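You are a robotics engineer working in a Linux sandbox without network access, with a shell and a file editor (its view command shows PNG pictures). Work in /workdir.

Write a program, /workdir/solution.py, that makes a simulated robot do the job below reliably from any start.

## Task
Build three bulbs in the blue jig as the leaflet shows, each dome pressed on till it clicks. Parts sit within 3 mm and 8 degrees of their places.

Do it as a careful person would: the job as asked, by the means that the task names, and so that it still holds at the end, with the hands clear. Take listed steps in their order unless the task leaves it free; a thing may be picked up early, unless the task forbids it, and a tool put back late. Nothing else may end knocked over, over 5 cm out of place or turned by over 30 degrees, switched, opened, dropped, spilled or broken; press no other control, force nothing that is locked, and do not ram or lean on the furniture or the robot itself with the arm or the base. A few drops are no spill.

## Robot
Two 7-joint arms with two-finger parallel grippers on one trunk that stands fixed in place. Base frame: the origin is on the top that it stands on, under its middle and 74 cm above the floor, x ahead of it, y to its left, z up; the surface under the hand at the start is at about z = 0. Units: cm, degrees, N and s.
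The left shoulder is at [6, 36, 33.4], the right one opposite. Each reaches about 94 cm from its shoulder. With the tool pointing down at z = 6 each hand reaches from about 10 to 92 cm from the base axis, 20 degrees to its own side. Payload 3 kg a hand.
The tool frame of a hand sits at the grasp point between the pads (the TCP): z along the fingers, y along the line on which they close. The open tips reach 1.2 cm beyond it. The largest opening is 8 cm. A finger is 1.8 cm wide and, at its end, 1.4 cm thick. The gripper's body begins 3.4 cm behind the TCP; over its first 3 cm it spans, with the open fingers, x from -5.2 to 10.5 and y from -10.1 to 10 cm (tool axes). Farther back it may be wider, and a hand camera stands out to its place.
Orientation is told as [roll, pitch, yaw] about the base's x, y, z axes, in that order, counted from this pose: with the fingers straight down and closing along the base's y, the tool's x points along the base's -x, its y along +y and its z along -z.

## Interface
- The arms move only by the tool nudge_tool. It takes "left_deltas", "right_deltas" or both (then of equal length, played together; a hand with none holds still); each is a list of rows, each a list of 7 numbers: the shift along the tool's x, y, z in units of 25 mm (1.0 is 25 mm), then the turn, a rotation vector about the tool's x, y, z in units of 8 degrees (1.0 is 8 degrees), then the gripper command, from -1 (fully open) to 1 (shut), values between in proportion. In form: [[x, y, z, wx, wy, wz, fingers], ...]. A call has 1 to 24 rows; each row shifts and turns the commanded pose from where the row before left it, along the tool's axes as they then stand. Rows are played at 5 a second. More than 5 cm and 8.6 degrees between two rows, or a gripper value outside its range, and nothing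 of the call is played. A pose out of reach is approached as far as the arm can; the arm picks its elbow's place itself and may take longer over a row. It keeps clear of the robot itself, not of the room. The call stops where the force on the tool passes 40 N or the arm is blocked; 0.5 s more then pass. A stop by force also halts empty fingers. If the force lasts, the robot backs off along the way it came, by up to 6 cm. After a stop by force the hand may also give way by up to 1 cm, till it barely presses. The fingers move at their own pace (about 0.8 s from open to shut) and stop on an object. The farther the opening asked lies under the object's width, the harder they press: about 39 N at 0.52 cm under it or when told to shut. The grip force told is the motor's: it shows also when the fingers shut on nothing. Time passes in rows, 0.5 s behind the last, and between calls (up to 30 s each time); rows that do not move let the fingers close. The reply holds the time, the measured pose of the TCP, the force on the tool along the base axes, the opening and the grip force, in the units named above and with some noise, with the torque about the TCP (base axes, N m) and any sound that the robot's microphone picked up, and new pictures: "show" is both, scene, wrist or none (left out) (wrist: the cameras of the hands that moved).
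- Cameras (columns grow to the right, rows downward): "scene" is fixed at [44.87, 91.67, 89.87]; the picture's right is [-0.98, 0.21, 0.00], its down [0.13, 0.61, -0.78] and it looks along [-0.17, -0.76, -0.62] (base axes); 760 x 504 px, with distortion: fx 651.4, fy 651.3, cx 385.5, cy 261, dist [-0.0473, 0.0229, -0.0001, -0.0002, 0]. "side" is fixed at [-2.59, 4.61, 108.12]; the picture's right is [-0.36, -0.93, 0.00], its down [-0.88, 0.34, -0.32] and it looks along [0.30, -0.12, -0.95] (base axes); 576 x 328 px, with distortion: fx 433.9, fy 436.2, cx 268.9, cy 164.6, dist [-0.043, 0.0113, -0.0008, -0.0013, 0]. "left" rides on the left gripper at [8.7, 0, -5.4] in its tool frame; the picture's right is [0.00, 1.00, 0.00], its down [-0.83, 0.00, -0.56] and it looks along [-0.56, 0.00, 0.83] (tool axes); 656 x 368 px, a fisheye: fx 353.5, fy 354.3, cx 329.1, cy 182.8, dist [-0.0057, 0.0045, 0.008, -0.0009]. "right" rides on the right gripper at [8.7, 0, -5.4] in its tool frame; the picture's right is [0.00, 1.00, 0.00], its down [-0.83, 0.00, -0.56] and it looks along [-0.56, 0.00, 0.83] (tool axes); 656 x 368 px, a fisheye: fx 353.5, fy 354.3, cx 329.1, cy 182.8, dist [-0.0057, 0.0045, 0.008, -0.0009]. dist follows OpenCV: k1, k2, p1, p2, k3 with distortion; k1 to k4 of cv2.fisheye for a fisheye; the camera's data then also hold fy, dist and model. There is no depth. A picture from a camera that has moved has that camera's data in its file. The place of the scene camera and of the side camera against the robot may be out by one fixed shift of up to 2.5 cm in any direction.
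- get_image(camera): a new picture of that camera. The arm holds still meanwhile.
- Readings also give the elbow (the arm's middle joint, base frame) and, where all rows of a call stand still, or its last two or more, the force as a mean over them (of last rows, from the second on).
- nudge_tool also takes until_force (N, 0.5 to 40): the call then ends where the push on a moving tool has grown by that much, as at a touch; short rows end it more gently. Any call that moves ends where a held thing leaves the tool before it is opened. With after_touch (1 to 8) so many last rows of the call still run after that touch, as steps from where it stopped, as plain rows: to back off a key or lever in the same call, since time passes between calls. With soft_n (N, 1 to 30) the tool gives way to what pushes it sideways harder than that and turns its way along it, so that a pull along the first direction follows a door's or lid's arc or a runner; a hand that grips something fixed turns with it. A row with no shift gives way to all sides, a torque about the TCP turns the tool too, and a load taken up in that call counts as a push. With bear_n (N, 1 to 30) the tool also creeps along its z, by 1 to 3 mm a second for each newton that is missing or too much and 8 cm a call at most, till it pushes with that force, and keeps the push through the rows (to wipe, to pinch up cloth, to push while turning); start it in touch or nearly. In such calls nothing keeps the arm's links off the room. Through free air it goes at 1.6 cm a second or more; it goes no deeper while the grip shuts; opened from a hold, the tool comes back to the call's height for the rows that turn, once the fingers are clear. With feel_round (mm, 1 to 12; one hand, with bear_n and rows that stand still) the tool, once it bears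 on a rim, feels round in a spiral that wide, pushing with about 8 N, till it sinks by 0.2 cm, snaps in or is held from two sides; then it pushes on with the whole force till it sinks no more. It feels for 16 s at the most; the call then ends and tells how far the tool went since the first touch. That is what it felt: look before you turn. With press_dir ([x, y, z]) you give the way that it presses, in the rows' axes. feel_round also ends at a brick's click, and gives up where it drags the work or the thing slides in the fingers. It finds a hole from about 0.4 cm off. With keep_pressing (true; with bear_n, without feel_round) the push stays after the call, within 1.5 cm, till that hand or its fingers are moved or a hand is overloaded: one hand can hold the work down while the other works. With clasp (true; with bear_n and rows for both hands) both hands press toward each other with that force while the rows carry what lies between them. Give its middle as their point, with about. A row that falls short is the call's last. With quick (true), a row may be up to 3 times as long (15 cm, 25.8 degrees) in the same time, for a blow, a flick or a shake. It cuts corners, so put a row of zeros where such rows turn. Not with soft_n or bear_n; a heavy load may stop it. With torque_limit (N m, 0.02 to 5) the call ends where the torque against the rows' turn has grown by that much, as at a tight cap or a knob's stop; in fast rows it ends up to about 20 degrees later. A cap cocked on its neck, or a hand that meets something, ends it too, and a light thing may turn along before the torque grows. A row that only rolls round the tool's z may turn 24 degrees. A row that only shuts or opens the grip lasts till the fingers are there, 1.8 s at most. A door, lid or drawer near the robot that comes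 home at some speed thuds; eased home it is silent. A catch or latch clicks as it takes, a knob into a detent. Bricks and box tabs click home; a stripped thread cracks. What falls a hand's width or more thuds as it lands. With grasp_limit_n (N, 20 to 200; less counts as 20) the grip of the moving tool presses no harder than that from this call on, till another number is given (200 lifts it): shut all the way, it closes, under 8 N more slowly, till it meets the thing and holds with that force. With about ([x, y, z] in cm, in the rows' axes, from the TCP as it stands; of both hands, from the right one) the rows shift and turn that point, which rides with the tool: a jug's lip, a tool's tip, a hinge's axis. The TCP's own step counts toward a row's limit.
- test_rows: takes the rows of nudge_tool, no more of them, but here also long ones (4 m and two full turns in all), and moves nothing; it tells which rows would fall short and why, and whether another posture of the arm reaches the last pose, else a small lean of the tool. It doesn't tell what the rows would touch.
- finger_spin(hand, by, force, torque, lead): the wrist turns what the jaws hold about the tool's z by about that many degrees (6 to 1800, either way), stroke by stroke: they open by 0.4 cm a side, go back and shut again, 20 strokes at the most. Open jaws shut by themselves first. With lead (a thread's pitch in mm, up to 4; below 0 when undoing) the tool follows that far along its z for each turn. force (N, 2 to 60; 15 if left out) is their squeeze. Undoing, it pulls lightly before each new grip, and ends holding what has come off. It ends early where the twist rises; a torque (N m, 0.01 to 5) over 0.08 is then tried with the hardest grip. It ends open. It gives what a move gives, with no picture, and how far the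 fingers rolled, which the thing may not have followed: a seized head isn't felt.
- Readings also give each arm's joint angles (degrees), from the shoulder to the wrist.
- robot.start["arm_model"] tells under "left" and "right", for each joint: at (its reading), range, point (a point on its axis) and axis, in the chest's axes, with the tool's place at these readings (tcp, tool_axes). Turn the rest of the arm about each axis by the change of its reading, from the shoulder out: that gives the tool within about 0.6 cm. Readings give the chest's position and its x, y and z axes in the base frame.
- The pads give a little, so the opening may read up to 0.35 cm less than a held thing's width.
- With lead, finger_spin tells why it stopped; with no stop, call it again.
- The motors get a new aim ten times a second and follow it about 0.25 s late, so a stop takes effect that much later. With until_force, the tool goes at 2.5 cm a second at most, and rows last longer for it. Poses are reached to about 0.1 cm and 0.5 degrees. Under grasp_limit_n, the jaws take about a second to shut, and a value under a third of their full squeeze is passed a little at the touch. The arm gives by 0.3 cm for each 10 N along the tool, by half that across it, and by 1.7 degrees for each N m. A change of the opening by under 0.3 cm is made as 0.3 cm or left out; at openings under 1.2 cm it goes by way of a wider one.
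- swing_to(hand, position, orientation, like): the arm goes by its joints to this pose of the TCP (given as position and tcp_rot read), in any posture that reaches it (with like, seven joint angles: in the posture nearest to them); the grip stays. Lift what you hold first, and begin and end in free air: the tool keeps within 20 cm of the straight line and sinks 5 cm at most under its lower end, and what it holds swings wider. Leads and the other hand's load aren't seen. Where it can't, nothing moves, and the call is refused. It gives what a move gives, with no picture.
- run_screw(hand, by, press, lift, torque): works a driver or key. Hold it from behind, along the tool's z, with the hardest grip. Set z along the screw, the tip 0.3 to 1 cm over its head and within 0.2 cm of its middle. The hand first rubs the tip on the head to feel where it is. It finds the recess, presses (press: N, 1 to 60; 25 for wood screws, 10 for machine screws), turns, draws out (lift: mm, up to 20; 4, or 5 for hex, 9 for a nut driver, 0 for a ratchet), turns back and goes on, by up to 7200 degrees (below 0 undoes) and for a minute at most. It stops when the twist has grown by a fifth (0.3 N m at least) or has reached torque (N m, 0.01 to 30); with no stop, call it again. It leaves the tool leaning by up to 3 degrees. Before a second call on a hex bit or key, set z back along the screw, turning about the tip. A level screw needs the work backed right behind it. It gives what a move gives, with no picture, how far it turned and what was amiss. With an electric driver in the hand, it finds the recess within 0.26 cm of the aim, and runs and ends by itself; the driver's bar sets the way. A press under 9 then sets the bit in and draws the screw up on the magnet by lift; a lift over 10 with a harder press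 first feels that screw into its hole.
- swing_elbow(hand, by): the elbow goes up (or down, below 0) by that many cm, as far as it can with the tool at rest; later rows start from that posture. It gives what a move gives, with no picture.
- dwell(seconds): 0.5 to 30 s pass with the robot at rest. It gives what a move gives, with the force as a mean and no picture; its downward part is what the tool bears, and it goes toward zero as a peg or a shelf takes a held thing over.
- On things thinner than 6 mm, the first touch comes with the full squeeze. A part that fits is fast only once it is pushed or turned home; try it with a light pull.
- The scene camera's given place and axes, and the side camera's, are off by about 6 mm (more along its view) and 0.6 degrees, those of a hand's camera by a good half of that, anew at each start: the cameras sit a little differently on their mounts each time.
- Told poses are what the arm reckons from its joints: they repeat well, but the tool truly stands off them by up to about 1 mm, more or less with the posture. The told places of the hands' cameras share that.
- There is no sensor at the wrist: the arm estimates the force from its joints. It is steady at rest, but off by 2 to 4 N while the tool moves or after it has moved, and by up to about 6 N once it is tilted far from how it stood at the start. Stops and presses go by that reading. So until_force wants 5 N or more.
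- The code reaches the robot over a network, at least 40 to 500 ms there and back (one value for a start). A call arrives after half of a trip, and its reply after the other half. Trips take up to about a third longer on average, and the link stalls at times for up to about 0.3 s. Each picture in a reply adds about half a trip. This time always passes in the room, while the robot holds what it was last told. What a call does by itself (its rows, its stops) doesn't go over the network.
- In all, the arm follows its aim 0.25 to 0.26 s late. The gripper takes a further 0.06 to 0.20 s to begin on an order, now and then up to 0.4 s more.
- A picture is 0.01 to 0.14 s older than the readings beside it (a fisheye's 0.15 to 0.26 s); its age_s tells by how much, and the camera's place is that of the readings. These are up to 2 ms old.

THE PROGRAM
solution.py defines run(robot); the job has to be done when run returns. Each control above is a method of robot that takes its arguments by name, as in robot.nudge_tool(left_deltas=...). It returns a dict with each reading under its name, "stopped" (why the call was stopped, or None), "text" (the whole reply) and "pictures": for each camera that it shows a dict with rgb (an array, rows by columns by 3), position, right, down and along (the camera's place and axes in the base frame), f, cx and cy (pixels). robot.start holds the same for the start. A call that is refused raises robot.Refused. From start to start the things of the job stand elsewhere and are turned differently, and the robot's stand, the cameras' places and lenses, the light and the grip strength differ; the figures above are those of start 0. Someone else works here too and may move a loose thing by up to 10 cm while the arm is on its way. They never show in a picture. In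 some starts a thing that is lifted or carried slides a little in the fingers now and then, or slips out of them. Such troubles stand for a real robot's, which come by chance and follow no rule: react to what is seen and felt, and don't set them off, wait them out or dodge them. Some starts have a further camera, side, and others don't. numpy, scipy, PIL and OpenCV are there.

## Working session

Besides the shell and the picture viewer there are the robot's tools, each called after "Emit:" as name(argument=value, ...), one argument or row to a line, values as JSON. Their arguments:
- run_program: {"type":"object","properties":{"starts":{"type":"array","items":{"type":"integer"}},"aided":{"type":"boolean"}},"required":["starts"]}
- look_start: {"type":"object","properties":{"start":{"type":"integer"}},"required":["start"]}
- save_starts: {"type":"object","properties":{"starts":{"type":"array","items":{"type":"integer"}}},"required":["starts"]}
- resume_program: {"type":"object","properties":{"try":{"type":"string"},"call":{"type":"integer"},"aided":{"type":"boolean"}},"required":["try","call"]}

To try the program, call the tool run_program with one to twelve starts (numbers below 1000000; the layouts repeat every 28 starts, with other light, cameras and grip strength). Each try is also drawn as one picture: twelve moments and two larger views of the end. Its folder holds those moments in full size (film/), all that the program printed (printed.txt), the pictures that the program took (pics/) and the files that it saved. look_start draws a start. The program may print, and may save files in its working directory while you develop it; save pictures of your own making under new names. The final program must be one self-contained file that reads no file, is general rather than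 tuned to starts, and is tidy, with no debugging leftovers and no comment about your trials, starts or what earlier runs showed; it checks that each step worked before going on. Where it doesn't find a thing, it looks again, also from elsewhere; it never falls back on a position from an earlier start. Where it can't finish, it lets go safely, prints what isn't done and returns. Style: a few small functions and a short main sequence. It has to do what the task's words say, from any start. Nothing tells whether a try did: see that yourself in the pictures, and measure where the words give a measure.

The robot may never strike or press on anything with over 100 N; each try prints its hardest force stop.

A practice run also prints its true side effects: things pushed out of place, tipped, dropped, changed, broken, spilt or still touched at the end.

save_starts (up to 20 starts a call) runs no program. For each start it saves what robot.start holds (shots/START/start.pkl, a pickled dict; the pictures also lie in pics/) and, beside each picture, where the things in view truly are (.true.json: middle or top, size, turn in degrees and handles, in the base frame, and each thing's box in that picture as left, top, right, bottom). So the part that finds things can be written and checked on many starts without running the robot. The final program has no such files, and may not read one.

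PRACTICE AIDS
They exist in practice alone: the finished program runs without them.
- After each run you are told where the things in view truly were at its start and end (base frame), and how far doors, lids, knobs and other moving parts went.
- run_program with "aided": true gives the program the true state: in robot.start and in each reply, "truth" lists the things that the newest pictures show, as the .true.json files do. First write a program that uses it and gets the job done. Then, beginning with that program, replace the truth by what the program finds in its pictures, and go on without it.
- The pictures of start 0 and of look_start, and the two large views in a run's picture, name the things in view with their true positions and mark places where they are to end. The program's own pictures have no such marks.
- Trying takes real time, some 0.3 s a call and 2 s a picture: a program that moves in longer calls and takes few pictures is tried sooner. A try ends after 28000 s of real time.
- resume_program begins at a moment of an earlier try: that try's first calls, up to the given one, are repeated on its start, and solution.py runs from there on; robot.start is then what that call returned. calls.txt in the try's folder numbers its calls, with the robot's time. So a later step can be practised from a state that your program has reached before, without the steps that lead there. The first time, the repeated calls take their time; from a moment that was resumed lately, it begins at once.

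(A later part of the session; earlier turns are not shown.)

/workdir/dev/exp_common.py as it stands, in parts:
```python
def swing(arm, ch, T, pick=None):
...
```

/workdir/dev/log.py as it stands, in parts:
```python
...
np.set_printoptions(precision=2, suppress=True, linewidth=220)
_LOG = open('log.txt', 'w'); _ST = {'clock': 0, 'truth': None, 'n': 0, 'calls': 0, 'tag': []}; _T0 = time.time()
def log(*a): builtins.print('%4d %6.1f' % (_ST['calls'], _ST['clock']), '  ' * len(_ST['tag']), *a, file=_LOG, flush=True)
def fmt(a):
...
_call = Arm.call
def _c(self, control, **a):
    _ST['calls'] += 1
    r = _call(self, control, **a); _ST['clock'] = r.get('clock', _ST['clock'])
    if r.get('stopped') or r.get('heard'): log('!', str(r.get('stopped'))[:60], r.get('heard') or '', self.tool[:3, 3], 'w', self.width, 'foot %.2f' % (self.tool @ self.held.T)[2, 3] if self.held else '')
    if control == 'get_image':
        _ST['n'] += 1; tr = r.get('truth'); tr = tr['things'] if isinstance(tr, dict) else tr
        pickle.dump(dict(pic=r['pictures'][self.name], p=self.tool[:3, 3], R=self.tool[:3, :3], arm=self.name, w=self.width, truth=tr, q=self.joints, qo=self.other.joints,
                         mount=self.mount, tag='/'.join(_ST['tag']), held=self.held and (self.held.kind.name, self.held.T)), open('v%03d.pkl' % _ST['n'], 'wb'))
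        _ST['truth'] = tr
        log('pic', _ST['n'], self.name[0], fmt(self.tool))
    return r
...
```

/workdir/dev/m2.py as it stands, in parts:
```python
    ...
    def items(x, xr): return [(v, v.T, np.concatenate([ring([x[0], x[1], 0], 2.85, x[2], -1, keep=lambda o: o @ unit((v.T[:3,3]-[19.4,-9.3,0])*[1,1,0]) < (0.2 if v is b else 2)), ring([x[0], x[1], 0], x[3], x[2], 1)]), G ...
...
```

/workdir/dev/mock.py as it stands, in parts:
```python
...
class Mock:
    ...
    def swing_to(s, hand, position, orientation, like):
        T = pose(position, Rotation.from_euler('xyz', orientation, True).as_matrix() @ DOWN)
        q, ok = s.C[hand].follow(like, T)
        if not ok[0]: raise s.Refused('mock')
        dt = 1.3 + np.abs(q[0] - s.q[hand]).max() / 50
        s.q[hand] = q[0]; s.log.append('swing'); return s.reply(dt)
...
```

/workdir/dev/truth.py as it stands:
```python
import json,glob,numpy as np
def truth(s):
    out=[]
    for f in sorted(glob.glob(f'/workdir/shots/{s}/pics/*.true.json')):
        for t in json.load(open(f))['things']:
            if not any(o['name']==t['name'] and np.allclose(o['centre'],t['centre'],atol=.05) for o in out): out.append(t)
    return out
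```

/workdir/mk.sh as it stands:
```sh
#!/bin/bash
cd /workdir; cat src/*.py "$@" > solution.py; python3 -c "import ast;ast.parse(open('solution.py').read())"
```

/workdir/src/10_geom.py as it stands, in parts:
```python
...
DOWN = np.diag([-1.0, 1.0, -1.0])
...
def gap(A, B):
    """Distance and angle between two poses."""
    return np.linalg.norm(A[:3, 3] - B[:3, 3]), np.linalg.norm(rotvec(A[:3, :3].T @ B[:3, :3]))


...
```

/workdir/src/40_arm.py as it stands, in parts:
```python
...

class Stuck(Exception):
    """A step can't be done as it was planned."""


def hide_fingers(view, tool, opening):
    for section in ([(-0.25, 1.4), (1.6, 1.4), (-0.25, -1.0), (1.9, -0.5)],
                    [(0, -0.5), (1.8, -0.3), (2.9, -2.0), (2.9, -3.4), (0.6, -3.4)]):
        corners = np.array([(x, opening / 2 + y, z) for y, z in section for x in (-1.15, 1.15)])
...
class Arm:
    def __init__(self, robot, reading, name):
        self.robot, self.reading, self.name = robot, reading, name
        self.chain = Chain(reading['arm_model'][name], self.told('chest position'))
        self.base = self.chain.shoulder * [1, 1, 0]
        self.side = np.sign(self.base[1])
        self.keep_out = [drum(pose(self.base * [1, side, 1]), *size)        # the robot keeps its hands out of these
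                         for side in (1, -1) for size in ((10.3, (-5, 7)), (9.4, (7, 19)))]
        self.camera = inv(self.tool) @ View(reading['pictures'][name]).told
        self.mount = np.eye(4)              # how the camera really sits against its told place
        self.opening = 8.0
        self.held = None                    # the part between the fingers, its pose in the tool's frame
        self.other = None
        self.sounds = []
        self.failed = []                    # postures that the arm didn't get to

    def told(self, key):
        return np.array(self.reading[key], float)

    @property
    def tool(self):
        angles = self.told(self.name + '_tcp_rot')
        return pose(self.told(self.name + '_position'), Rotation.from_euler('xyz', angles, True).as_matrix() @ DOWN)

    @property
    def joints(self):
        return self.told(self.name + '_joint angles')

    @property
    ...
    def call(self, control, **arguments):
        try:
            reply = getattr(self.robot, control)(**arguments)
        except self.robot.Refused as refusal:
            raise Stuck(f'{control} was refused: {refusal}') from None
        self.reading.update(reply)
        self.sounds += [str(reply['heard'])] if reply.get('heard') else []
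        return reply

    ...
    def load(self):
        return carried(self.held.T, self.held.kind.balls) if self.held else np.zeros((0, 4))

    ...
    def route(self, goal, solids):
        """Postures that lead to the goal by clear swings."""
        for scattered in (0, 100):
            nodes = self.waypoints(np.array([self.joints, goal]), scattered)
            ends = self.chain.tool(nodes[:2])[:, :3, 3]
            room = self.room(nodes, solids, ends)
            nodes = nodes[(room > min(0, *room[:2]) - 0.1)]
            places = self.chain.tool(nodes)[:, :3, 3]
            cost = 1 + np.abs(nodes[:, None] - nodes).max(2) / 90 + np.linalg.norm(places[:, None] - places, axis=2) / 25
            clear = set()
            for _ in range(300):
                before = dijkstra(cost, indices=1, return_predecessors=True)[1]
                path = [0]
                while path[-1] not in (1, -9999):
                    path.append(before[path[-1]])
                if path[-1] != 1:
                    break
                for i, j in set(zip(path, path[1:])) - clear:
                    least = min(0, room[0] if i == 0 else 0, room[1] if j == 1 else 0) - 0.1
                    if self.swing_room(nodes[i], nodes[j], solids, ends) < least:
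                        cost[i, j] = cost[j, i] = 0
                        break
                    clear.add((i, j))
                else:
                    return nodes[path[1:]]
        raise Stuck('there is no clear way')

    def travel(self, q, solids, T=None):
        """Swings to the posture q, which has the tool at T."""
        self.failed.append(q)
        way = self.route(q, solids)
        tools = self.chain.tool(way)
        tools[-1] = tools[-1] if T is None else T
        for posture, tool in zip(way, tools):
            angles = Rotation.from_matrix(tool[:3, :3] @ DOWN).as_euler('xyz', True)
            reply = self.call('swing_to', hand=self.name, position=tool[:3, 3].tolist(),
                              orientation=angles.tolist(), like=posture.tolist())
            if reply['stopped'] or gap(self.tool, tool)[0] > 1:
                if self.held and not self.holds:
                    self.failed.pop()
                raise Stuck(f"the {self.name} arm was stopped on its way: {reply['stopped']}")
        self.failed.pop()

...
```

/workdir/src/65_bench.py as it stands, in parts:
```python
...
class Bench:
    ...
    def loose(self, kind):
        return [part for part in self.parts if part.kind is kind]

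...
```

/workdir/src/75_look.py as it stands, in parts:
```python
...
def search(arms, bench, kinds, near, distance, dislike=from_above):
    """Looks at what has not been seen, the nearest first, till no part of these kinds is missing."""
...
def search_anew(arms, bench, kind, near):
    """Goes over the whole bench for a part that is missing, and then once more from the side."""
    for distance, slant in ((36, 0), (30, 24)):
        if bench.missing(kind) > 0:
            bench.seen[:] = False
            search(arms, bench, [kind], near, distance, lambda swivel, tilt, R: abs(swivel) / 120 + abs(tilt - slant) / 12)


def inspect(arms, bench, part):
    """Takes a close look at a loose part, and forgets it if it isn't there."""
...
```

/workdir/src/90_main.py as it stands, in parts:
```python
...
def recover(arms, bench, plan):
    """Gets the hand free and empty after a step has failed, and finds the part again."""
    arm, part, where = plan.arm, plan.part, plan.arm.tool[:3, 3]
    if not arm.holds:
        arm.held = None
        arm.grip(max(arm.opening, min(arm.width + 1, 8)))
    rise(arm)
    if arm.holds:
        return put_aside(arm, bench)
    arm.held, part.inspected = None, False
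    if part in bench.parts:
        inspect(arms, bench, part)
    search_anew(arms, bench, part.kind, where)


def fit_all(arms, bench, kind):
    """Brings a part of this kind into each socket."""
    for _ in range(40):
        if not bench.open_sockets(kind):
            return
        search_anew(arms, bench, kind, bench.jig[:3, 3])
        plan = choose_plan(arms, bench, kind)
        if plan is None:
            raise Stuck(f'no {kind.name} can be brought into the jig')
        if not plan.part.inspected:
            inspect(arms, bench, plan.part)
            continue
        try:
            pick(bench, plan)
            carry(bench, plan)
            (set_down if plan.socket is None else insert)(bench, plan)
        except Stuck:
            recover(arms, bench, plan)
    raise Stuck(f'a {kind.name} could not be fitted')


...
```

```bash
cd /workdir && grep " pic " runs/015_start106/log.txt | tail -2; grep -c . runs/015_start94/log.txt; grep -v " pic " runs/015_start94/log.txt | cut -c1-200 | sed -n '9,110p'; cat dev/t_plan.py | head -30
```

```text
 235  368.7    pic 34 r T[30.7  20.93 13.68][ 4.  31.5 75.1]
 243  388.8    pic 35 l T[25.94 20.71 10.16][ -0.1   0.2 124. ]
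424
  80  164.6  ===== body [3, 3, 3, 3]
  80  164.6  inspect   <body [ 17.6  -10.1   -0.05] yaw0 tilt0.0 m1.00 d38>
  83  171.7    pocket_turn = [4.00 0.06431088] 
  83  171.7  pick  <plan left <body [ 17.49 -10.15  -0.06] yaw4 tilt0.0 m0.96 d27> cost1.5 sock1 goal[ 29.15 -13.     1.2 ] g[   0.    0. -105.]>
  90  190.4    REFIT body True moved [ 0.16  0.03 -0.01] err [ 0.15  0.07 -0.08] tilt 0.0/0 yaw 4/3.0
  99  204.2  insert  <plan left <body [ 17.65 -10.13  -0.08] yaw4 tilt0.0 m0.96 d27> cost1.5 sock1 goal[ 29.15 -13.     1.2 ] g[   0.    0. -105.]>
 101  205.5    HELD body m0.82 w5.70 prior err [ 0.09 -0.01  0.09] err [-0.04  0.12  0.14] tilt 0.4/1 yaw 89/88.0
 101  205.5    SEAT shift [ 0.12  0.09 -0.04] err [-0.04  0.1   0.04] REL [ 0.   -0.02 -0.09]
 109  216.3    ! stopped in row 11 (left hand): the force on the tool changed  [ 29.2  -13.02   7.43] w 5.7 foot 1.09
 114  222.5    pocket_turn = [-2.00 0.08359385] 
 114  222.5  inspect   <body [27.09 21.17  0.57] yaw0 tilt0.0 m0.91 d43>
 117  228.1    pocket_turn = [-86.00 0.04815552] 
 117  228.1  pick  <plan right <body [27.08 21.14  0.54] yaw-86 tilt0.0 m0.96 d27> cost1.4 sock0 goal[29.21 -4.2   1.2 ] g[  0.   0. 150.]>
 124  244.4    REFIT body True moved [-0.15 -0.06 -0.02] err [-0.07 -0.02 -0.08] tilt 0.0/0 yaw -86/-87.0
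 135  259.9  insert  <plan right <body [26.93 21.08  0.52] yaw-86 tilt0.0 m0.96 d27> cost1.4 sock0 goal[29.21 -4.2   1.2 ] g[  0.   0. 150.]>
 137  261.2    HELD body m0.90 w5.63 prior err [0.05 0.01 0.1 ] err [-0.02  0.06  0.08] tilt 0.7/0 yaw -90/-91.0
 137  261.2    SEAT shift [-0.06  0.06 -0.1 ] err [-0.03  0.08  0.1 ] REL [-0.01  0.01  0.03]
 143  269.9    ! stopped in row 11 (right hand): the force on the tool change  [29.16 -4.19  7.48] w 5.63 foot 1.15
 148  275.9    pocket_turn = [-2.00 0.08857246] 
 148  275.9  inspect   <body [49.65 16.21 -0.04] yaw0 tilt0.0 m0.91 d39>
 151  281.4    pocket_turn = [-16.00 0.069753185] 
 151  281.4  pick  <plan left <body [49.51 16.2  -0.07] yaw-16 tilt0.0 m0.98 d27> cost1.3 sock2 goal[ 29.09 -21.8    1.2 ] g[-0.  0. 15.]>
 158  298.0    REFIT body True moved [ 0.18  0.04 -0.04] err [ 0.09  0.04 -0.12] tilt 0.0/0 yaw -16/165.0
 166  312.3  insert  <plan left <body [49.69 16.24 -0.12] yaw-16 tilt0.0 m0.98 d27> cost1.3 sock2 goal[ 29.09 -21.8    1.2 ] g[-0.  0. 15.]>
 168  313.6    HELD body m0.85 w5.70 prior err [-0.1  -0.05  0.16] err [-0.03  0.08  0.1 ] tilt 0.6/0 yaw -90/91.0
 168  313.6    SEAT shift [0.16 0.1  0.03] err [ 0.08  0.07 -0.03] REL [ 0.12 -0.01 -0.13]
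 174  322.4    ! stopped in row 11 (left hand): the force on the tool changed  [ 29.18 -21.85   7.41] w 5.7 foot 1.11
 179  328.7    pocket_turn = [0.00 0.087852746] 
 179  328.7  ===== driver [0, 3, 3, 3]
 179  328.7  inspect   <driver [17.95 -3.94  0.  ] yaw156 tilt0.0 m0.93 d27>
 182  333.8  pick  <plan left <driver [18.06 -3.89  0.  ] yaw153 tilt0.0 m0.97 d23> cost1.6 sock2 goal[ 29.09 -21.8    4.  ] g[0. 0. 0.]>
 186  342.4    REFIT driver True moved [ 0.01 -0.08  0.  ] err [0.17 0.04 0.  ] tilt 0.0/0 yaw 156/155.0
 195  358.9  insert  <plan left <driver [18.07 -3.96  0.  ] yaw156 tilt0.0 m0.97 d23> cost1.6 sock2 goal[ 29.09 -21.8    4.  ] g[0. 0. 0.]>
 197  360.2    HELD driver m0.87 w0.80 prior err [ 0.07 -0.01  0.01] err [0.07 0.13 0.05] tilt 0.3/0 yaw -91/-90.0
 197  360.2    SEAT shift [ 0.21  0.08 -0.09] err [0.08 0.1  0.09] REL [ 0.01 -0.04  0.04]
 215  388.7      ! stopped in row 5 (left hand): the force on the tool changed   [ 29.35 -21.78  10.  ] w 0.0 
 216  390.2      ! stopped in row 3 (left hand): the force on the tool changed   [ 29.35 -21.82   9.96] w 0.0 
 217  391.6    press = 1.76 
 222  398.7    ! stopped in row 4 (left hand): the force on the tool changed   [ 29.28 -21.79  10.04] w 1.9 
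 222  398.7    STUCK something is in the way to the driver
 222  398.7  recover   <plan left <driver [ 29.3  -21.72   5.76] yaw-90 tilt0.0 m0.97 d23> cost1.6 sock2 goal[ 29.09 -21.8    4.  ] g[0. 0. 0.]>
 224  401.3    search   [driver] [ 29.28 -21.79  10.04] 36 
 276  501.5    search   [driver] [ 29.28 -21.79  10.04] 30 
 321  578.0  search   [driver] [ 29.15 -13.    -0.  ] 36 
 371  672.5  search   [driver] [ 29.15 -13.    -0.  ] 30 
 417  752.2  inspect   <driver [43.44  5.77  0.  ] yaw56 tilt0.0 m0.90 d29>
 421  759.3  search   [driver] [ 29.15 -13.    -0.  ] 36 
 471  851.4  search   [driver] [ 29.15 -13.    -0.  ] 30 
 517  932.0  pick  <plan left <driver [43.5  5.7  0. ] yaw58 tilt0.0 m0.95 d23> cost2.1 sock0 goal[29.21 -4.2   4.  ] g[0. 0. 0.]>
 523  944.2    REFIT driver True moved [ 0.16  0.01 -0.  ] err [ 0.05  0.01 -0.  ] tilt 0.0/0 yaw 56/56.0
 533  961.9  insert  <plan left <driver [43.65  5.71 -0.  ] yaw56 tilt0.0 m0.95 d23> cost2.1 sock0 goal[29.21 -4.2   4.  ] g[0. 0. 0.]>
 535  963.2    HELD driver m0.88 w0.80 prior err [-0.09 -0.06 -0.27] err [-0.16  0.07  0.25] tilt 2.9/0 yaw -92/-92.0
 535  963.2    SEAT shift [ 0.07  0.02 -0.08] err [0.02 0.08 0.08] REL [ 0.18  0.01 -0.17]
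 552  986.6      ! stopped in row 6 (left hand): the force on the tool changed   [29.34 -3.92  8.21] w 0.0 
 553  988.2    press = -0.01 
 553  988.2  search   [driver] [ 29.15 -13.    -0.  ] 36 
 604 1086.3  search   [driver] [ 29.15 -13.    -0.  ] 30 
 647 1157.2  inspect   <driver [32.68 21.77  0.6 ] yaw-118 tilt0.0 m0.96 d25>
 650 1161.2  search   [driver] [ 29.15 -13.    -0.  ] 36 
 700 1258.8  search   [driver] [ 29.15 -13.    -0.  ] 30 
 749 1344.9  pick  <plan right <driver [32.58 21.71  0.6 ] yaw-116 tilt0.0 m0.94 d23> cost5.3 sock1 goal[ 29.15 -13.     4.  ] g[  0.   0. 180.]>
 754 1355.2    REFIT driver True moved [ 0.02 -0.04  0.  ] err [-0.1  -0.02  0.  ] tilt 0.0/0 yaw -118/-117.0
 765 1374.1  insert  <plan right <driver [32.6  21.68  0.6 ] yaw-118 tilt0.0 m0.94 d23> cost5.3 sock1 goal[ 29.15 -13.     4.  ] g[  0.   0. 180.]>
 767 1375.4    HELD driver m0.91 w0.80 prior err [ 0.05  0.07 -0.29] err [-0.02  0.08  0.04] tilt 2.9/0 yaw -92/-92.0
 767 1375.4    SEAT shift [-0.04  0.02 -0.05] err [-0.01  0.1   0.05] REL [0.   0.02 0.01]
 782 1396.6      ! stopped in row 5 (right hand): the force on the tool changed  [ 29.15 -13.3    8.21] w 0.0 
 783 1399.0    press = -0.01 
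 783 1399.0  search   [driver] [ 29.15 -13.    -0.  ] 36 
 834 1496.8  search   [driver] [ 29.15 -13.    -0.  ] 30 
 877 1567.6  inspect   <plate [ 22.67 -19.01  -0.01] yaw0 tilt0.0 m1.00 d29>
 880 1575.1  search   [driver] [ 29.15 -13.    -0.  ] 36 
 931 1670.2  search   [driver] [ 29.15 -13.    -0.  ] 30 
 974 1737.8  pick  <plan left <plate [ 22.7  -18.97   0.01] yaw0 tilt0.0 m1.00 d22> cost6.0 sockNone goal[46. 19.  0.] g[ -2. -18. -15.]>
 981 1755.5    REFIT plate True moved [ 0.13  0.01 -0.03] err [ 0.03  0.03 -0.02] tilt 0.0/0 yaw -0/-47.0
 990 1773.5  set_down  <plan left <plate [ 22.83 -18.97  -0.02] yaw-0 tilt0.0 m1.00 d22> cost6.0 sockNone goal[46. 19.  0.] g[ -2. -18. -15.]>
 992 1774.8    HELD plate m0.70 w1.09 prior err [-0.04 -0.04  0.07] err [0.01 0.09 0.18] tilt 0.7/0 yaw -30/-77.0
 996 1782.5    ! stopped in row 8 (left hand): the force on the tool changed   [45.88 19.01  1.81] w 1.09 foot -0.13
 998 1785.5  search   [driver] [ 29.15 -13.    -0.  ] 36 
1054 1900.0  search   [driver] [ 29.15 -13.    -0.  ] 30 
1097 1967.0  inspect   <dome [ 39.55 -26.44   0.  ] yaw0 tilt0.0 m1.00 d30>
1100 1973.2  search   [driver] [ 29.15 -13.    -0.  ] 36 
1151 2068.2  search   [driver] [ 29.15 -13.    -0.  ] 30 
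1194 2134.4  pick  <plan right <dome [ 39.54 -26.43   0.  ] yaw0 tilt0.0 m1.00 d30> cost3.5 sockNone goal[ 46. -55.   0.] g[-0. -0. 15.]>
1198 2142.4    REFIT dome True moved [-0.07 -0.03  0.01] err [-0.03  0.04 -0.04] tilt 0.0/0 yaw -0/-164.0
1206 2158.2  set_down  <plan right <dome [ 39.47 -26.46   0.01] yaw-0 tilt0.0 m1.00 d30> cost3.5 sockNone goal[ 46. -55.   0.] g[-0. -0. 15.]>
1208 2159.4    HELD dome m0.53 w5.54 prior err [ 0.05 -0.06 -0.02] err [-0.15 -0.06  0.23] tilt 0.1/0 yaw -30/166.0
1211 2166.4    ! stopped in row 8 (right hand): the force on the tool changed  [ 45.77 -54.94   1.7 ] w 5.54 foot -0.25
1213 2169.6  search   [driver] [ 29.15 -13.    -0.  ] 36 
1264 2265.9  search   [driver] [ 29.15 -13.    -0.  ] 30 
1312 2349.0  real 2153.771475315094 cpu 246.114428959
exec(open('/workdir/dev/lib.py').read()); exec(open('/workdir/dev/mock.py').read()); exec(open('/workdir/dev/truth.py').read())
KN={k.name:k for k in KINDS}
def load(s):
    f=sorted(glob.glob(f'/workdir/runs/*_start{s}/bench.pkl'))[-1]
    d=pickle.load(open(f,'rb')); b=Bench()
    for k in 'jig tray fixed screens seen'.split(): setattr(b,k,d[k])
    b.parts=[Part(KN[n],T,m,dd) for n,T,m,dd in d['parts']]
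    if abs(b.fixed[4][1][0]-14.6)<.01: b.fixed[4:5]=[box(b.jig, (-12.5, 12.5), (-3, 3), (0, JIG_TOP)),*[drum(b.jig @ pose(x * X), 0.5, (0, 0.55)) for x in (-13.55, 13.55)]]
    m=Mock(s); reading=dict(m.start)
    arms=L,R=Arm(m,reading,'left'),Arm(m,reading,'right'); L.other,R.other=R,L
    for a in arms: a.park(Bench().solids())
    return arms,b,d
def desc(p): return '%s c%.1f s%s lean%.0f'%(p.arm.name[0],p.cost,p.socket if p.socket is not None else p.goal[:2,3].round(),np.degrees(np.arccos(-(p.part.T@p.grasp.tool)[2,2])))
if __name__=='__main__':
  for s in map(int,sys.argv[1:]):
    arms,b,d=load(s); out=[]; t0=time.process_time()
    for kind in KINDS:
      for _ in range(12):
        if not b.open_sockets(kind): break
        t=time.process_time()
        p=choose_plan(arms,b,kind); dt=time.process_time()-t; dt=' %.0fs'%dt if dt>8 else ''
        if p is None:
            part=b.loose(kind)[0]; out.append('FAIL %s%s%s socks%s'%(kind.name,part.middle[:2].round(),dt,b.open_sockets(kind))); b.parts.remove(part); k=b.open_sockets(kind)[0]; part.T=b.seat(kind,k); b.bulbs[k].append(part); continue
        lean=round(180-tilt_of(p.grasp.tool))
        out.append(p.part.kind.name[:2]+('' if p.socket is not None else '%s>%s'%(p.part.middle[:2].round(),p.goal[:2,3].round())).replace('.','').replace('  ',' ').replace('[ ','[')+p.arm.name[0].upper()+'%.0f'%p.cost+('/%d'%lean if lean else '')+dt)
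        p.part.T=p.goal; p.part.moved=True
        if p.socket is not None: b.parts.remove(p.part); p.part.T=b.seat(kind,p.socket); b.bulbs[p.socket].append(p.part)
    print(s%28,b.jig[1,3].round(),' '.join(out),'%.0fs'%(time.process_time()-t0),flush=True)
```

View /workdir/runs/015_start106/film/11_407s.png

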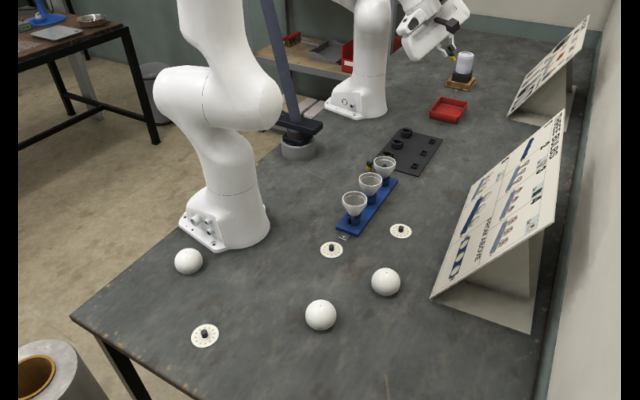

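```bash
cd /workdir && python3 - <<'EOF'
s=open('dev/log.py').read()
old=s[s.index("def _c(self"):s.index("    if control == 'get_image':")]
new='''_TR = open('trace.txt', 'w'); _CALLS = open('calls.pkl', 'wb')
def _c(self, control, **a):
    q0 = self.joints
    try: r = _call(self, control, **a)
    except Stuck as e:
        log('REFUSED', control, self.name, 'from', fmt(self.tool), q0, 'to', np.array(a.get('position')), np.array(a.get('like')), 'other', self.other.joints, 'w', self.width); raise
    _ST['calls'] += 1; _ST['clock'] = r.get('clock', _ST['clock'])
    pickle.dump((control, a, {k: v for k, v in r.items() if k not in ('pictures', 'text')}), _CALLS); _CALLS.flush()
    rows = a.get(self.name + '_deltas')
    what = ('n%d g%.2f ' % (len(rows), 4 - 4 * rows[0][6]) + ' '.join('%s=%s' % (k[:5], v) for k, v in a.items() if 'deltas' not in k)) if rows else ('off%.0f' % np.abs(self.joints - a['like']).max() if 'like' in a else '')
    builtins.print('%4d %6.1f' % (_ST['calls'], _ST['clock']), '/'.join(_ST['tag'][-1:]), self.name[0], control[:5], what, fmt(self.tool), 'w%.2f' % self.width, 'F', self.told(self.name + '_ft_force').round(0), self.joints.round() if 'like' in a else '', str(r.get('stopped') or '')[:18], r.get('heard') or '', file=_TR, flush=True)
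    if r.get('stopped') or r.get('heard'): log('!', str(r.get('stopped'))[11:17], str(r.get('stopped'))[30:70].replace('the force on the tool changed', 'F'), r.get('heard') or '', self.tool[:3, 3], 'w', self.width, 'foot %.2f' % (self.tool @ self.held.T)[2, 3] if self.held else '')
'''
s=s.replace(old,new)
open('dev/log.py','w').write(s)
EOF
cat > dev/e20.py <<'EOF'

def run(robot):
    r = dict(robot.start)
    print({k: r[k] for k in r if 'joint' in k or 'position' in k or 'rot' in k or 'width' in k})
    q = np.array(r['left_joint angles']); p = np.array(r['left_position']); o = r['left_tcp_rot']
    for d in ([0,0,1],[0,0,5],[5,0,0],[10,0,10],[0,10,0]):
        try:
            x = robot.swing_to(hand='left', position=(p + d).tolist(), orientation=o, like=q.tolist())
            print(d, 'ok', x['left_joint angles'], x['stopped'])
        except robot.Refused as e:
            print(d, e)
EOF
./mk.sh dev/e20.py; tail -8 runs/015_start106/calls.txt
```

```text
246 394.1 s nudge_tool
247 395.0 s nudge_tool
248 395.9 s nudge_tool
249 397.8 s nudge_tool
250 399.4 s nudge_tool
251 401.3 s swing_to
252 402.4 s nudge_tool
253 407.1 s swing_to
```

Emit:
resume_program(
  try="015_start106",
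  call=251,
  aided=true,
)

```text
start 106: the program ran to its end; ended at 407 s after 5 calls; force stops 0; side effects: bulb driver is still touched; picture: runs/016_start106/film.png
truly, at the start (base frame, cm): bulb body middle [43.7, 21.2, 3.4], turned -109.0 degrees; bulb driver middle [26.0, 20.7, 2.1], turned 126.0 degrees; diode plate middle [40.0, -18.5, 0.7], turned -35.0 degrees; bulb body middle [23.2, -15.1, 3.4], turned 78.0 degrees; bulb driver middle [22.7, 1.0, 1.5], turned 155.0 degrees; diode plate middle [28.7, -31.9, 0.7], turned -180.0 degrees; bulb body middle [23.6, 13.6, 4.0], turned -172.0 degrees; bulb driver middle [29.5, 13.2, 2.1], turned -40.0 degrees; diode plate middle [19.0, -63.2, 0.7], turned 133.0 degrees; opal dome middle [43.5, -35.8, 2.1], turned -89.0 degrees; opal dome middle [3.9, -51.1, 2.1], turned 3.0 degrees; opal dome middle [35.9, -49.4, 2.1], turned -145.0 degrees; leaflet middle [61.0, -13.5, 13.3], turned -87.0 degrees
truly, at the end (base frame, cm): bulb body middle [29.2, -21.8, 4.6], turned -93.0 degrees; bulb driver middle [26.8, 30.5, 11.5], turned 126.0 degrees; diode plate middle [40.0, -18.5, 0.7], turned -35.0 degrees; bulb body middle [29.2, -13.0, 4.6], turned 86.0 degrees; bulb driver middle [22.7, 1.0, 1.5], turned 155.0 degrees; diode plate middle [28.7, -31.9, 0.7], turned -180.0 degrees; bulb body middle [29.2, -4.2, 4.6], turned 89.0 degrees; bulb driver middle [29.2, -4.2, 5.5], turned -91.0 degrees; diode plate middle [19.0, -63.2, 0.7], turned 133.0 degrees; opal dome middle [43.5, -35.8, 2.1], turned -89.0 degrees; opal dome middle [3.9, -51.1, 2.1], turned 3.0 degrees; opal dome middle [35.9, -49.4, 2.1], turned -145.0 degrees; scrap tray middle [32.2, 46.0, 1.5], turned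 -90.0 degrees; frosted lens middle [29.2, 73.0, 11.2], turned -90.0 degrees; screw barrel middle [29.2, 73.0, 8.9], turned -90.0 degrees; spotlight body middle [29.2, 73.0, 4.4], turned -90.0 degrees
{'left_position': [26.81, 20.39, 13.78], 'left_tcp_rot': [-1.6, 1.7, 126.2], 'left_width': 0.79, 'left_joint angles': [121.0, 11.1, -90.8, 152.5, -157.1, -27.3, -43.8], 'right_position': [15.93, -92.08, 54.38], 'right_tcp_rot': [0.1, -20.0, -79.9], 'right_width': 0.0, 'right_joint angles': [-77.3, -10.0, -2.5, 105.0, -0.4, 65.0, 0.3], 'chest position': [0.0, -0.01, 33.41]}
[0, 0, 1] ok [128.8, 11.3, -98.4, 152.3, -158.2, -29.0, -42.4] None
[0, 0, 5] it found no way there; nothing moved
[5, 0, 0] ok [100.4, 20.4, -79.9, 147.1, -141.3, -32.7, -65.9] None
[10, 0, 10] it found no way there; nothing moved
[0, 10, 0] ok [121.9, 16.2, -118.8, 162.4, -146.5, -27.0, -81.5] None
```

```bash
cd /workdir && python3 - <<'EOF'
import re
s=open('src/40_arm.py').read()
s=s.replace('''class Stuck(Exception):
    """A step can't be done as it was planned."""
''','''class Stuck(Exception):
    """A step can't be done as it was planned."""


class Refusal(Stuck):
    """The robot has refused a call, and nothing has moved."""
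''')
s=s.replace("raise Stuck(f'{control} was refused: {refusal}') from None","raise Refusal(f'{control} was refused: {refusal}') from None")
s=s.replace("        self.failed = []                    # postures that the arm didn't get to\n",
"        self.failed = []                    # postures that the arm didn't get to\n        self.refused = []                   # pairs of postures between which it wouldn't swing\n")
s=s.replace('''            clear = set()
''','''            for a, b in self.refused:
                cost[np.outer(np.abs(nodes - a).max(1) < 15, np.abs(nodes - b).max(1) < 15)] = 0
            cost, clear = np.minimum(cost, cost.T), set()
''')
old=s[s.index("    def travel(self"):s.index("    @property\n    def parked")]
new='''    def swing(self, q, T):
        angles = Rotation.from_matrix(T[:3, :3] @ DOWN).as_euler('xyz', True)
        reply = self.call('swing_to', hand=self.name, position=T[:3, 3].tolist(), orientation=angles.tolist(),
                          like=q.tolist())
        if reply['stopped'] or gap(self.tool, T)[0] > 1:
            raise Stuck(f"the {self.name} arm was stopped on its way: {reply['stopped']}")

    def travel(self, q, solids, T=None):
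        """Swings to the posture q, which has the tool at T. Where a swing is refused, it finds another way."""
        self.failed.append(q)
        for _ in range(12):
            way = self.route(q, solids)
            tools = self.chain.tool(way)
            tools[-1] = tools[-1] if T is None else T
            try:
                for posture, tool in zip(way, tools):
                    self.swing(posture, tool)
                return self.failed.pop()
            except Refusal:
                self.refused.append((self.joints, posture))
        raise Stuck(f'the {self.name} arm finds no way')

'''
s=s.replace(old,new)
open('src/40_arm.py','w').write(s)
s=open('src/90_main.py').read()
s=s.replace('''        search_anew(arms, bench, kind, bench.jig[:3, 3])
        plan = choose''','''        if not bench.loose(kind):
            search_anew(arms, bench, kind, bench.jig[:3, 3])
        plan = choose''')
s=s.replace('''        inspect(arms, bench, part)
    search_anew(arms, bench, part.kind, where)
''','''        inspect(arms, bench, part)
    bench.seen[:] = False
    search(arms, bench, [part.kind], where, 36)
''')
open('src/90_main.py','w').write(s)
s=open('dev/log.py').read()
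s=s.replace("    q0 = self.joints\n","    q0 = self.joints\n    if _ST['clock'] > LIMIT: raise SystemExit\n").replace("_LOG = open","LIMIT = 1500\n_LOG = open")
open('dev/log.py','w').write(s)
EOF
./mk.sh dev/log.py && python3 -c "
import pickle,numpy as np
d=pickle.load(open('/workdir/shots/0/start.pkl','rb')); print(d['arm_model']['left']['range'])"; cat dev/mock.py | head -50
```

```text
[[-164.0, 164.0], [-99.0, 99.0], [-164.0, 164.0], [6.0, 174.0], [-164.0, 164.0], [-33.0, 179.0], [-209.0, 119.0]]
# kinematic stand-in for the robot
class Mock:
    class Refused(Exception): pass
    def __init__(s, n):
        s.start = pickle.load(open(f'/workdir/shots/{n % 28}/start.pkl', 'rb'))
        s.C = {h: Chain(s.start['arm_model'][h], np.array(s.start['chest position'])) for h in ('left', 'right')}
        s.q = {h: np.array(s.start[h + '_joint angles']) for h in s.C}
        s.w = {h: 8.0 for h in s.C}; s.clock = 0; s.log = []
        s.cam = {h: inv(s.C[h].tool(s.q[h])[0]) @ View(s.start['pictures'][h]).told for h in s.C}
    def reply(s, dt=1):
        s.clock += dt
        r = {'stopped': None, 'clock': s.clock, 'text': '', 'pictures': {}}
        for h in s.C:
            T = s.C[h].tool(s.q[h])[0]
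            r.update({h + '_position': T[:3, 3].tolist(), h + '_tcp_rot': Rotation.from_matrix(T[:3, :3] @ DOWN).as_euler('xyz', True).tolist(),
                      h + '_joint angles': s.q[h].tolist(), h + '_width': s.w[h], h + '_ft_force': [0, 0, 0]})
        return r
    def swing_to(s, hand, position, orientation, like):
        T = pose(position, Rotation.from_euler('xyz', orientation, True).as_matrix() @ DOWN)
        q, ok = s.C[hand].follow(like, T)
        if not ok[0]: raise s.Refused('mock')
        dt = 1.3 + np.abs(q[0] - s.q[hand]).max() / 50
        s.q[hand] = q[0]; s.log.append('swing'); return s.reply(dt)
    def nudge_tool(s, left_deltas=None, right_deltas=None, **kw):
        for h, rows in (('left', left_deltas), ('right', right_deltas)):
            if rows is None: continue
            T = s.C[h].tool(s.q[h])[0]
            for r in rows:
                r = np.array(r); assert np.linalg.norm(r[:3]) <= 2.001 and np.linalg.norm(r[3:6]) * 8 <= 8.6
                T = T @ twist(np.r_[r[:3] * 2.5, r[3:6] * 8]); s.q[h] = s.C[h].follow(s.q[h], T)[0][0]; s.w[h] = 4 - 4 * r[6]
        s.log.append('nudge'); return s.reply(0.6 + 0.2 * len(rows or left_deltas))
    def dwell(s, seconds): return s.reply(seconds)
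    def get_image(s, camera):
        r = s.reply(0.1); T = s.C[camera].tool(s.q[camera])[0] @ s.cam[camera]; s.log.append('pic')
        r['pictures'] = {camera: dict(s.start['pictures'][camera], position=T[:3, 3], right=T[:3, 0], down=T[:3, 1], along=T[:3, 2])}
        return r
```

Emit:
run_program(
  starts=[84,94,106,93,98,109],
  aided=true,
)

```text
start 84: the program crashed; ended at 563 s after 355 calls; force stops 0; side effects: bulb driver is still touched; picture: runs/017_start84/film.png
truly, at the start (base frame, cm): bulb body middle [48.7, 8.7, 3.4], turned -147.0 degrees; bulb driver middle [7.5, 7.7, 1.5], turned -10.0 degrees; diode plate middle [20.6, -26.7, 0.7], turned -174.0 degrees; bulb body middle [22.2, 26.7, 4.0], turned 54.0 degrees; bulb driver middle [29.5, 19.6, 2.1], turned 80.0 degrees; diode plate middle [19.7, -49.1, 0.7], turned -68.0 degrees; bulb body middle [19.4, -9.3, 3.4], turned -141.0 degrees; bulb driver middle [25.8, 13.8, 2.1], turned 21.0 degrees; diode plate middle [15.1, -62.6, 0.7], turned 139.0 degrees; opal dome middle [33.4, -32.1, 2.1], turned -107.0 degrees; opal dome middle [42.2, -12.7, 2.1], turned -163.0 degrees; opal dome middle [34.9, -53.4, 2.1], turned -72.0 degrees; leaflet middle [59.6, -18.6, 13.3], turned -92.0 degrees
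truly, at the end (base frame, cm): bulb body middle [29.2, -4.2, 4.6], turned -89.0 degrees; bulb driver middle [20.8, -16.3, 103.2], turned 38.0 degrees; diode plate middle [20.6, -26.7, 0.7], turned -174.0 degrees; bulb body middle [29.2, -21.8, 4.6], turned 92.0 degrees; bulb driver middle [29.2, -12.9, 5.5], turned -90.0 degrees; diode plate middle [19.7, -49.1, 0.7], turned -68.0 degrees; bulb body middle [29.2, -13.0, 4.6], turned -90.0 degrees; bulb driver middle [29.2, -4.1, 5.5], turned -89.0 degrees; diode plate middle [15.1, -62.6, 0.7], turned 139.0 degrees; opal dome middle [33.4, -32.1, 2.1], turned -107.0 degrees; opal dome middle [42.2, -12.7, 2.1], turned -163.0 degrees; opal dome middle [34.9, -53.4, 2.1], turned -72.0 degrees
Not finished: the left arm finds no way [2, 2, 1]
Traceback (most recent call last):
  File "solution.py", line 1929, in run
    try: _run(robot)
         ~~~~^^^^^^^
  File "solution.py", line 1872, in run
    arm.park(bench.solids())
    ~~~~~~~~^^^^^^^^^^^^^^^^
  File "solution.py", line 601, in park
    self.travel(PARKED, solids)
    ~~~~~~~~~~~^^^^^^^^^^^^^^^^
  File "solution.py", line 593, in travel
    raise Stuck(f'the {self.name} arm finds no way')
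<run_path>.Stuck: the left arm finds no way

start 94: the program ran to its end; ended at 693 s after 438 calls; force stops 0; side effects: none; picture: runs/017_start94/film.png
truly, at the start (base frame, cm): bulb body middle [17.5, -10.2, 3.4], turned 3.0 degrees; bulb driver middle [43.6, 5.7, 1.5], turned 56.0 degrees; diode plate middle [22.8, -19.0, 0.7], turned -47.0 degrees; bulb body middle [27.0, 21.1, 4.0], turned -87.0 degrees; bulb driver middle [32.7, 21.7, 2.1], turned -117.0 degrees; diode plate middle [12.4, -18.3, 0.7], turned 171.0 degrees; bulb body middle [49.6, 16.2, 3.4], turned 165.0 degrees; bulb driver middle [17.9, -4.0, 1.5], turned 155.0 degrees; diode plate middle [16.4, -43.7, 0.7], turned 109.0 degrees; opal dome middle [3.7, -20.5, 2.1], turned 165.0 degrees; opal dome middle [39.5, -26.5, 2.1], turned -164.0 degrees; opal dome middle [45.1, -42.0, 2.1], turned 44.0 degrees; leaflet middle [58.9, -13.2, 13.3], turned -90.0 degrees; scrap tray middle [32.2, 46.0, 1.5], turned -90.0 degrees
truly, at the end (base frame, cm): bulb body middle [29.2, -13.0, 4.6], turned 89.0 degrees; bulb driver middle [29.2, -13.0, 5.5], turned -91.0 degrees; diode plate middle [29.2, -4.2, 7.8], turned -109.0 degrees; bulb body middle [29.2, -4.2, 4.6], turned -92.0 degrees; bulb driver middle [29.2, -4.2, 5.5], turned -92.0 degrees; diode plate middle [29.2, -13.0, 7.8], turned -161.0 degrees; bulb body middle [29.2, -21.8, 4.6], turned 88.0 degrees; bulb driver middle [29.2, -21.8, 5.5], turned -93.0 degrees; diode plate middle [55.7, -57.1, 0.7], turned 121.0 degrees; opal dome middle [3.7, -20.5, 2.1], turned 165.0 degrees; opal dome middle [39.5, -26.5, 2.1], turned -164.0 degrees; opal dome middle [45.1, -42.0, 2.1], turned 44.0 degrees
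Not finished: the right arm was stopped on its way: stopped (right hand): the held thing left the tool; the commanded pose is now the measured one [3, 3, 2]

start 106: the program crashed; ended at 389 s after 263 calls; force stops 0; side effects: bulb driver is still touched; picture: runs/017_start106/film.png
truly, at the start (base frame, cm): bulb body middle [43.7, 21.2, 3.4], turned -109.0 degrees; bulb driver middle [26.0, 20.7, 2.1], turned 126.0 degrees; diode plate middle [40.0, -18.5, 0.7], turned -35.0 degrees; bulb body middle [23.2, -15.1, 3.4], turned 78.0 degrees; bulb driver middle [22.7, 1.0, 1.5], turned 155.0 degrees; diode plate middle [28.7, -31.9, 0.7], turned -180.0 degrees; bulb body middle [23.6, 13.6, 4.0], turned -172.0 degrees; bulb driver middle [29.5, 13.2, 2.1], turned -40.0 degrees; diode plate middle [19.0, -63.2, 0.7], turned 133.0 degrees; opal dome middle [43.5, -35.8, 2.1], turned -89.0 degrees; opal dome middle [3.9, -51.1, 2.1], turned 3.0 degrees; opal dome middle [35.9, -49.4, 2.1], turned -145.0 degrees; leaflet middle [61.0, -13.5, 13.3], turned -87.0 degrees
truly, at the end (base frame, cm): bulb body middle [29.2, -21.8, 4.6], turned -88.0 degrees; bulb driver middle [58.2, 19.1, 99.6], turned 65.0 degrees; diode plate middle [40.0, -18.5, 0.7], turned -35.0 degrees; bulb body middle [29.2, -13.0, 4.6], turned 88.0 degrees; bulb driver middle [22.7, 1.0, 1.5], turned 155.0 degrees; diode plate middle [28.7, -31.9, 0.7], turned -180.0 degrees; bulb body middle [29.2, -4.2, 4.6], turned 90.0 degrees; bulb driver middle [29.2, -4.2, 5.5], turned -92.0 degrees; diode plate middle [19.0, -63.2, 0.7], turned 133.0 degrees; opal dome middle [43.5, -35.8, 2.1], turned -89.0 degrees; opal dome middle [3.9, -51.1, 2.1], turned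 3.0 degrees; opal dome middle [35.9, -49.4, 2.1], turned -145.0 degrees
Not finished: the left arm finds no way [2, 1, 1]
Traceback (most recent call last):
  File "solution.py", line 1929, in run
    try: _run(robot)
         ~~~~^^^^^^^
  File "solution.py", line 1872, in run
    arm.park(bench.solids())
    ~~~~~~~~^^^^^^^^^^^^^^^^
  File "solution.py", line 601, in park
    self.travel(PARKED, solids)
    ~~~~~~~~~~~^^^^^^^^^^^^^^^^
  File "solution.py", line 593, in travel
    raise Stuck(f'the {self.name} arm finds no way')
<run_path>.Stuck: the left arm finds no way

start 93: the program crashed; ended at 478 s after 390 calls; force stops 0; side effects: bulb body is still touched; picture: runs/017_start93/film.png
truly, at the start (base frame, cm): bulb body middle [44.8, 7.6, 3.4], turned -104.0 degrees; bulb driver middle [35.0, 30.8, 1.5], turned 151.0 degrees; diode plate middle [41.4, -22.7, 0.7], turned -106.0 degrees; bulb body middle [40.0, -7.8, 3.4], turned -98.0 degrees; bulb driver middle [32.1, 25.5, 2.1], turned -4.0 degrees; diode plate middle [26.3, -35.4, 0.7], turned -1.0 degrees; bulb body middle [15.3, 4.9, 3.4], turned 31.0 degrees; bulb driver middle [25.8, 35.0, 1.5], turned 11.0 degrees; diode plate middle [36.0, -63.6, 0.7], turned -83.0 degrees; opal dome middle [14.2, -9.3, 2.1], turned -154.0 degrees; opal dome middle [9.6, -20.4, 2.1], turned 157.0 degrees; opal dome middle [41.6, -40.6, 2.1], turned 143.0 degrees; leaflet middle [60.9, -7.6, 13.3], turned -90.0 degrees
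truly, at the end (base frame, cm): bulb body middle [29.2, -13.0, 4.6], turned -90.0 degrees; bulb driver middle [35.0, 30.8, 1.5], turned 151.0 degrees; diode plate middle [41.4, -22.7, 0.7], turned -106.0 degrees; bulb body middle [35.6, -16.2, 99.2], turned -147.0 degrees; bulb driver middle [32.1, 25.5, 2.1], turned -4.0 degrees; diode plate middle [26.3, -35.4, 0.7], turned -1.0 degrees; bulb body middle [29.2, -4.2, 4.6], turned 85.0 degrees; bulb driver middle [25.8, 35.0, 1.5], turned 11.0 degrees; diode plate middle [36.0, -63.6, 0.7], turned -83.0 degrees; opal dome middle [14.2, -9.3, 2.1], turned -154.0 degrees; opal dome middle [9.6, -20.4, 2.1], turned 157.0 degrees; opal dome middle [41.6, -40.6, 2.1], turned 143.0 degrees
Not finished: the left arm finds no way [1, 1, 0]
Traceback (most recent call last):
  File "solution.py", line 1929, in run
    try: _run(robot)
         ~~~~^^^^^^^
  File "solution.py", line 1872, in run
    arm.park(bench.solids())
    ~~~~~~~~^^^^^^^^^^^^^^^^
  File "solution.py", line 601, in park
    self.travel(PARKED, solids)
    ~~~~~~~~~~~^^^^^^^^^^^^^^^^
  File "solution.py", line 593, in travel
    raise Stuck(f'the {self.name} arm finds no way')
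<run_path>.Stuck: the left arm finds no way

start 98: the program ran to its end; ended at 778 s after 548 calls; force stops 0; side effects: none; picture: runs/017_start98/film.png
truly, at the start (base frame, cm): bulb body middle [13.6, 10.5, 3.4], turned -155.0 degrees; bulb driver middle [35.2, 44.0, 1.5], turned -71.0 degrees; diode plate middle [11.7, 2.0, 0.7], turned -97.0 degrees; bulb body middle [26.7, 34.7, 4.0], turned 171.0 degrees; bulb driver middle [40.1, -8.0, 1.5], turned 145.0 degrees; diode plate middle [34.9, -20.9, 0.7], turned -27.0 degrees; bulb body middle [37.5, 17.7, 3.4], turned 179.0 degrees; bulb driver middle [39.9, -0.9, 1.5], turned -178.0 degrees; diode plate middle [16.0, -19.3, 0.7], turned 93.0 degrees; opal dome middle [7.4, -19.8, 2.1], turned -169.0 degrees; opal dome middle [9.9, -9.0, 2.1], turned -91.0 degrees; opal dome middle [33.4, -7.8, 2.1], turned 144.0 degrees; leaflet middle [54.2, 3.7, 13.3], turned -91.0 degrees; scrap tray middle [27.2, 61.0, 1.5], turned -90.0 degrees
truly, at the end (base frame, cm): bulb body middle [24.2, 10.8, 4.6], turned -89.0 degrees; bulb driver middle [24.2, -6.8, 5.5], turned -87.0 degrees; diode plate middle [24.2, 10.9, 7.8], turned 116.0 degrees; bulb body middle [24.2, 2.0, 4.6], turned 89.0 degrees; diode plate middle [24.3, 2.0, 7.8], turned 1.0 degrees; bulb body middle [24.2, -6.8, 4.6], turned 93.0 degrees; bulb driver middle [24.2, 2.0, 5.5], turned -91.0 degrees; diode plate middle [24.2, -6.8, 7.8], turned 124.0 degrees; opal dome middle [24.2, 10.8, 9.4], turned -138.0 degrees; opal dome middle [24.2, 2.0, 9.4], turned -63.0 degrees; opal dome middle [24.2, -6.8, 9.4], turned 175.0 degrees; frosted lens middle [24.2, 88.0, 11.2], turned -90.0 degrees

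start 109: the program crashed; ended at 296 s after 217 calls; force stops 0; side effects: bulb body is still touched; picture: runs/017_start109/film.png
truly, at the start (base frame, cm): bulb body middle [42.6, 6.4, 3.4], turned -44.0 degrees; bulb driver middle [44.6, 14.9, 1.5], turned 13.0 degrees; diode plate middle [44.5, -40.6, 0.7], turned 63.0 degrees; bulb body middle [27.7, 21.8, 4.0], turned -75.0 degrees; bulb driver middle [13.8, -8.3, 1.5], turned -159.0 degrees; diode plate middle [37.9, -57.1, 0.7], turned -150.0 degrees; bulb body middle [28.1, 7.9, 4.0], turned -3.0 degrees; bulb driver middle [19.9, -3.2, 1.5], turned -171.0 degrees; diode plate middle [27.7, -36.8, 0.7], turned 146.0 degrees; opal dome middle [16.1, -21.5, 2.1], turned -81.0 degrees; opal dome middle [40.8, -15.3, 2.1], turned 160.0 degrees; leaflet middle [59.9, -12.9, 13.3], turned -95.0 degrees; scrap tray middle [32.2, 46.0, 1.5], turned -90.0 degrees
truly, at the end (base frame, cm): bulb body middle [29.2, -13.0, 4.6], turned -92.0 degrees; bulb driver middle [44.6, 14.9, 1.5], turned 13.0 degrees; diode plate middle [44.5, -40.6, 0.7], turned 63.0 degrees; bulb body middle [49.8, -18.6, 88.8], turned -165.0 degrees; bulb driver middle [13.8, -8.3, 1.5], turned -159.0 degrees; diode plate middle [37.9, -57.1, 0.7], turned -150.0 degrees; bulb body middle [29.2, -4.2, 4.6], turned -89.0 degrees; bulb driver middle [19.9, -3.2, 1.5], turned -171.0 degrees; diode plate middle [27.7, -36.8, 0.7], turned 146.0 degrees; opal dome middle [16.1, -21.5, 2.1], turned -81.0 degrees; opal dome middle [23.0, -60.2, 2.1], turned -152.0 degrees; opal dome middle [40.8, -15.3, 2.1], turned 160.0 degrees
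Not finished: the left arm finds no way [1, 1, 0]
Traceback (most recent call last):
  File "solution.py", line 1929, in run
    try: _run(robot)
         ~~~~^^^^^^^
  File "solution.py", line 1872, in run
    arm.park(bench.solids())
    ~~~~~~~~^^^^^^^^^^^^^^^^
  File "solution.py", line 601, in park
    self.travel(PARKED, solids)
    ~~~~~~~~~~~^^^^^^^^^^^^^^^^
  File "solution.py", line 593, in travel
    raise Stuck(f'the {self.name} arm finds no way')
<run_path>.Stuck: the left arm finds no way
```

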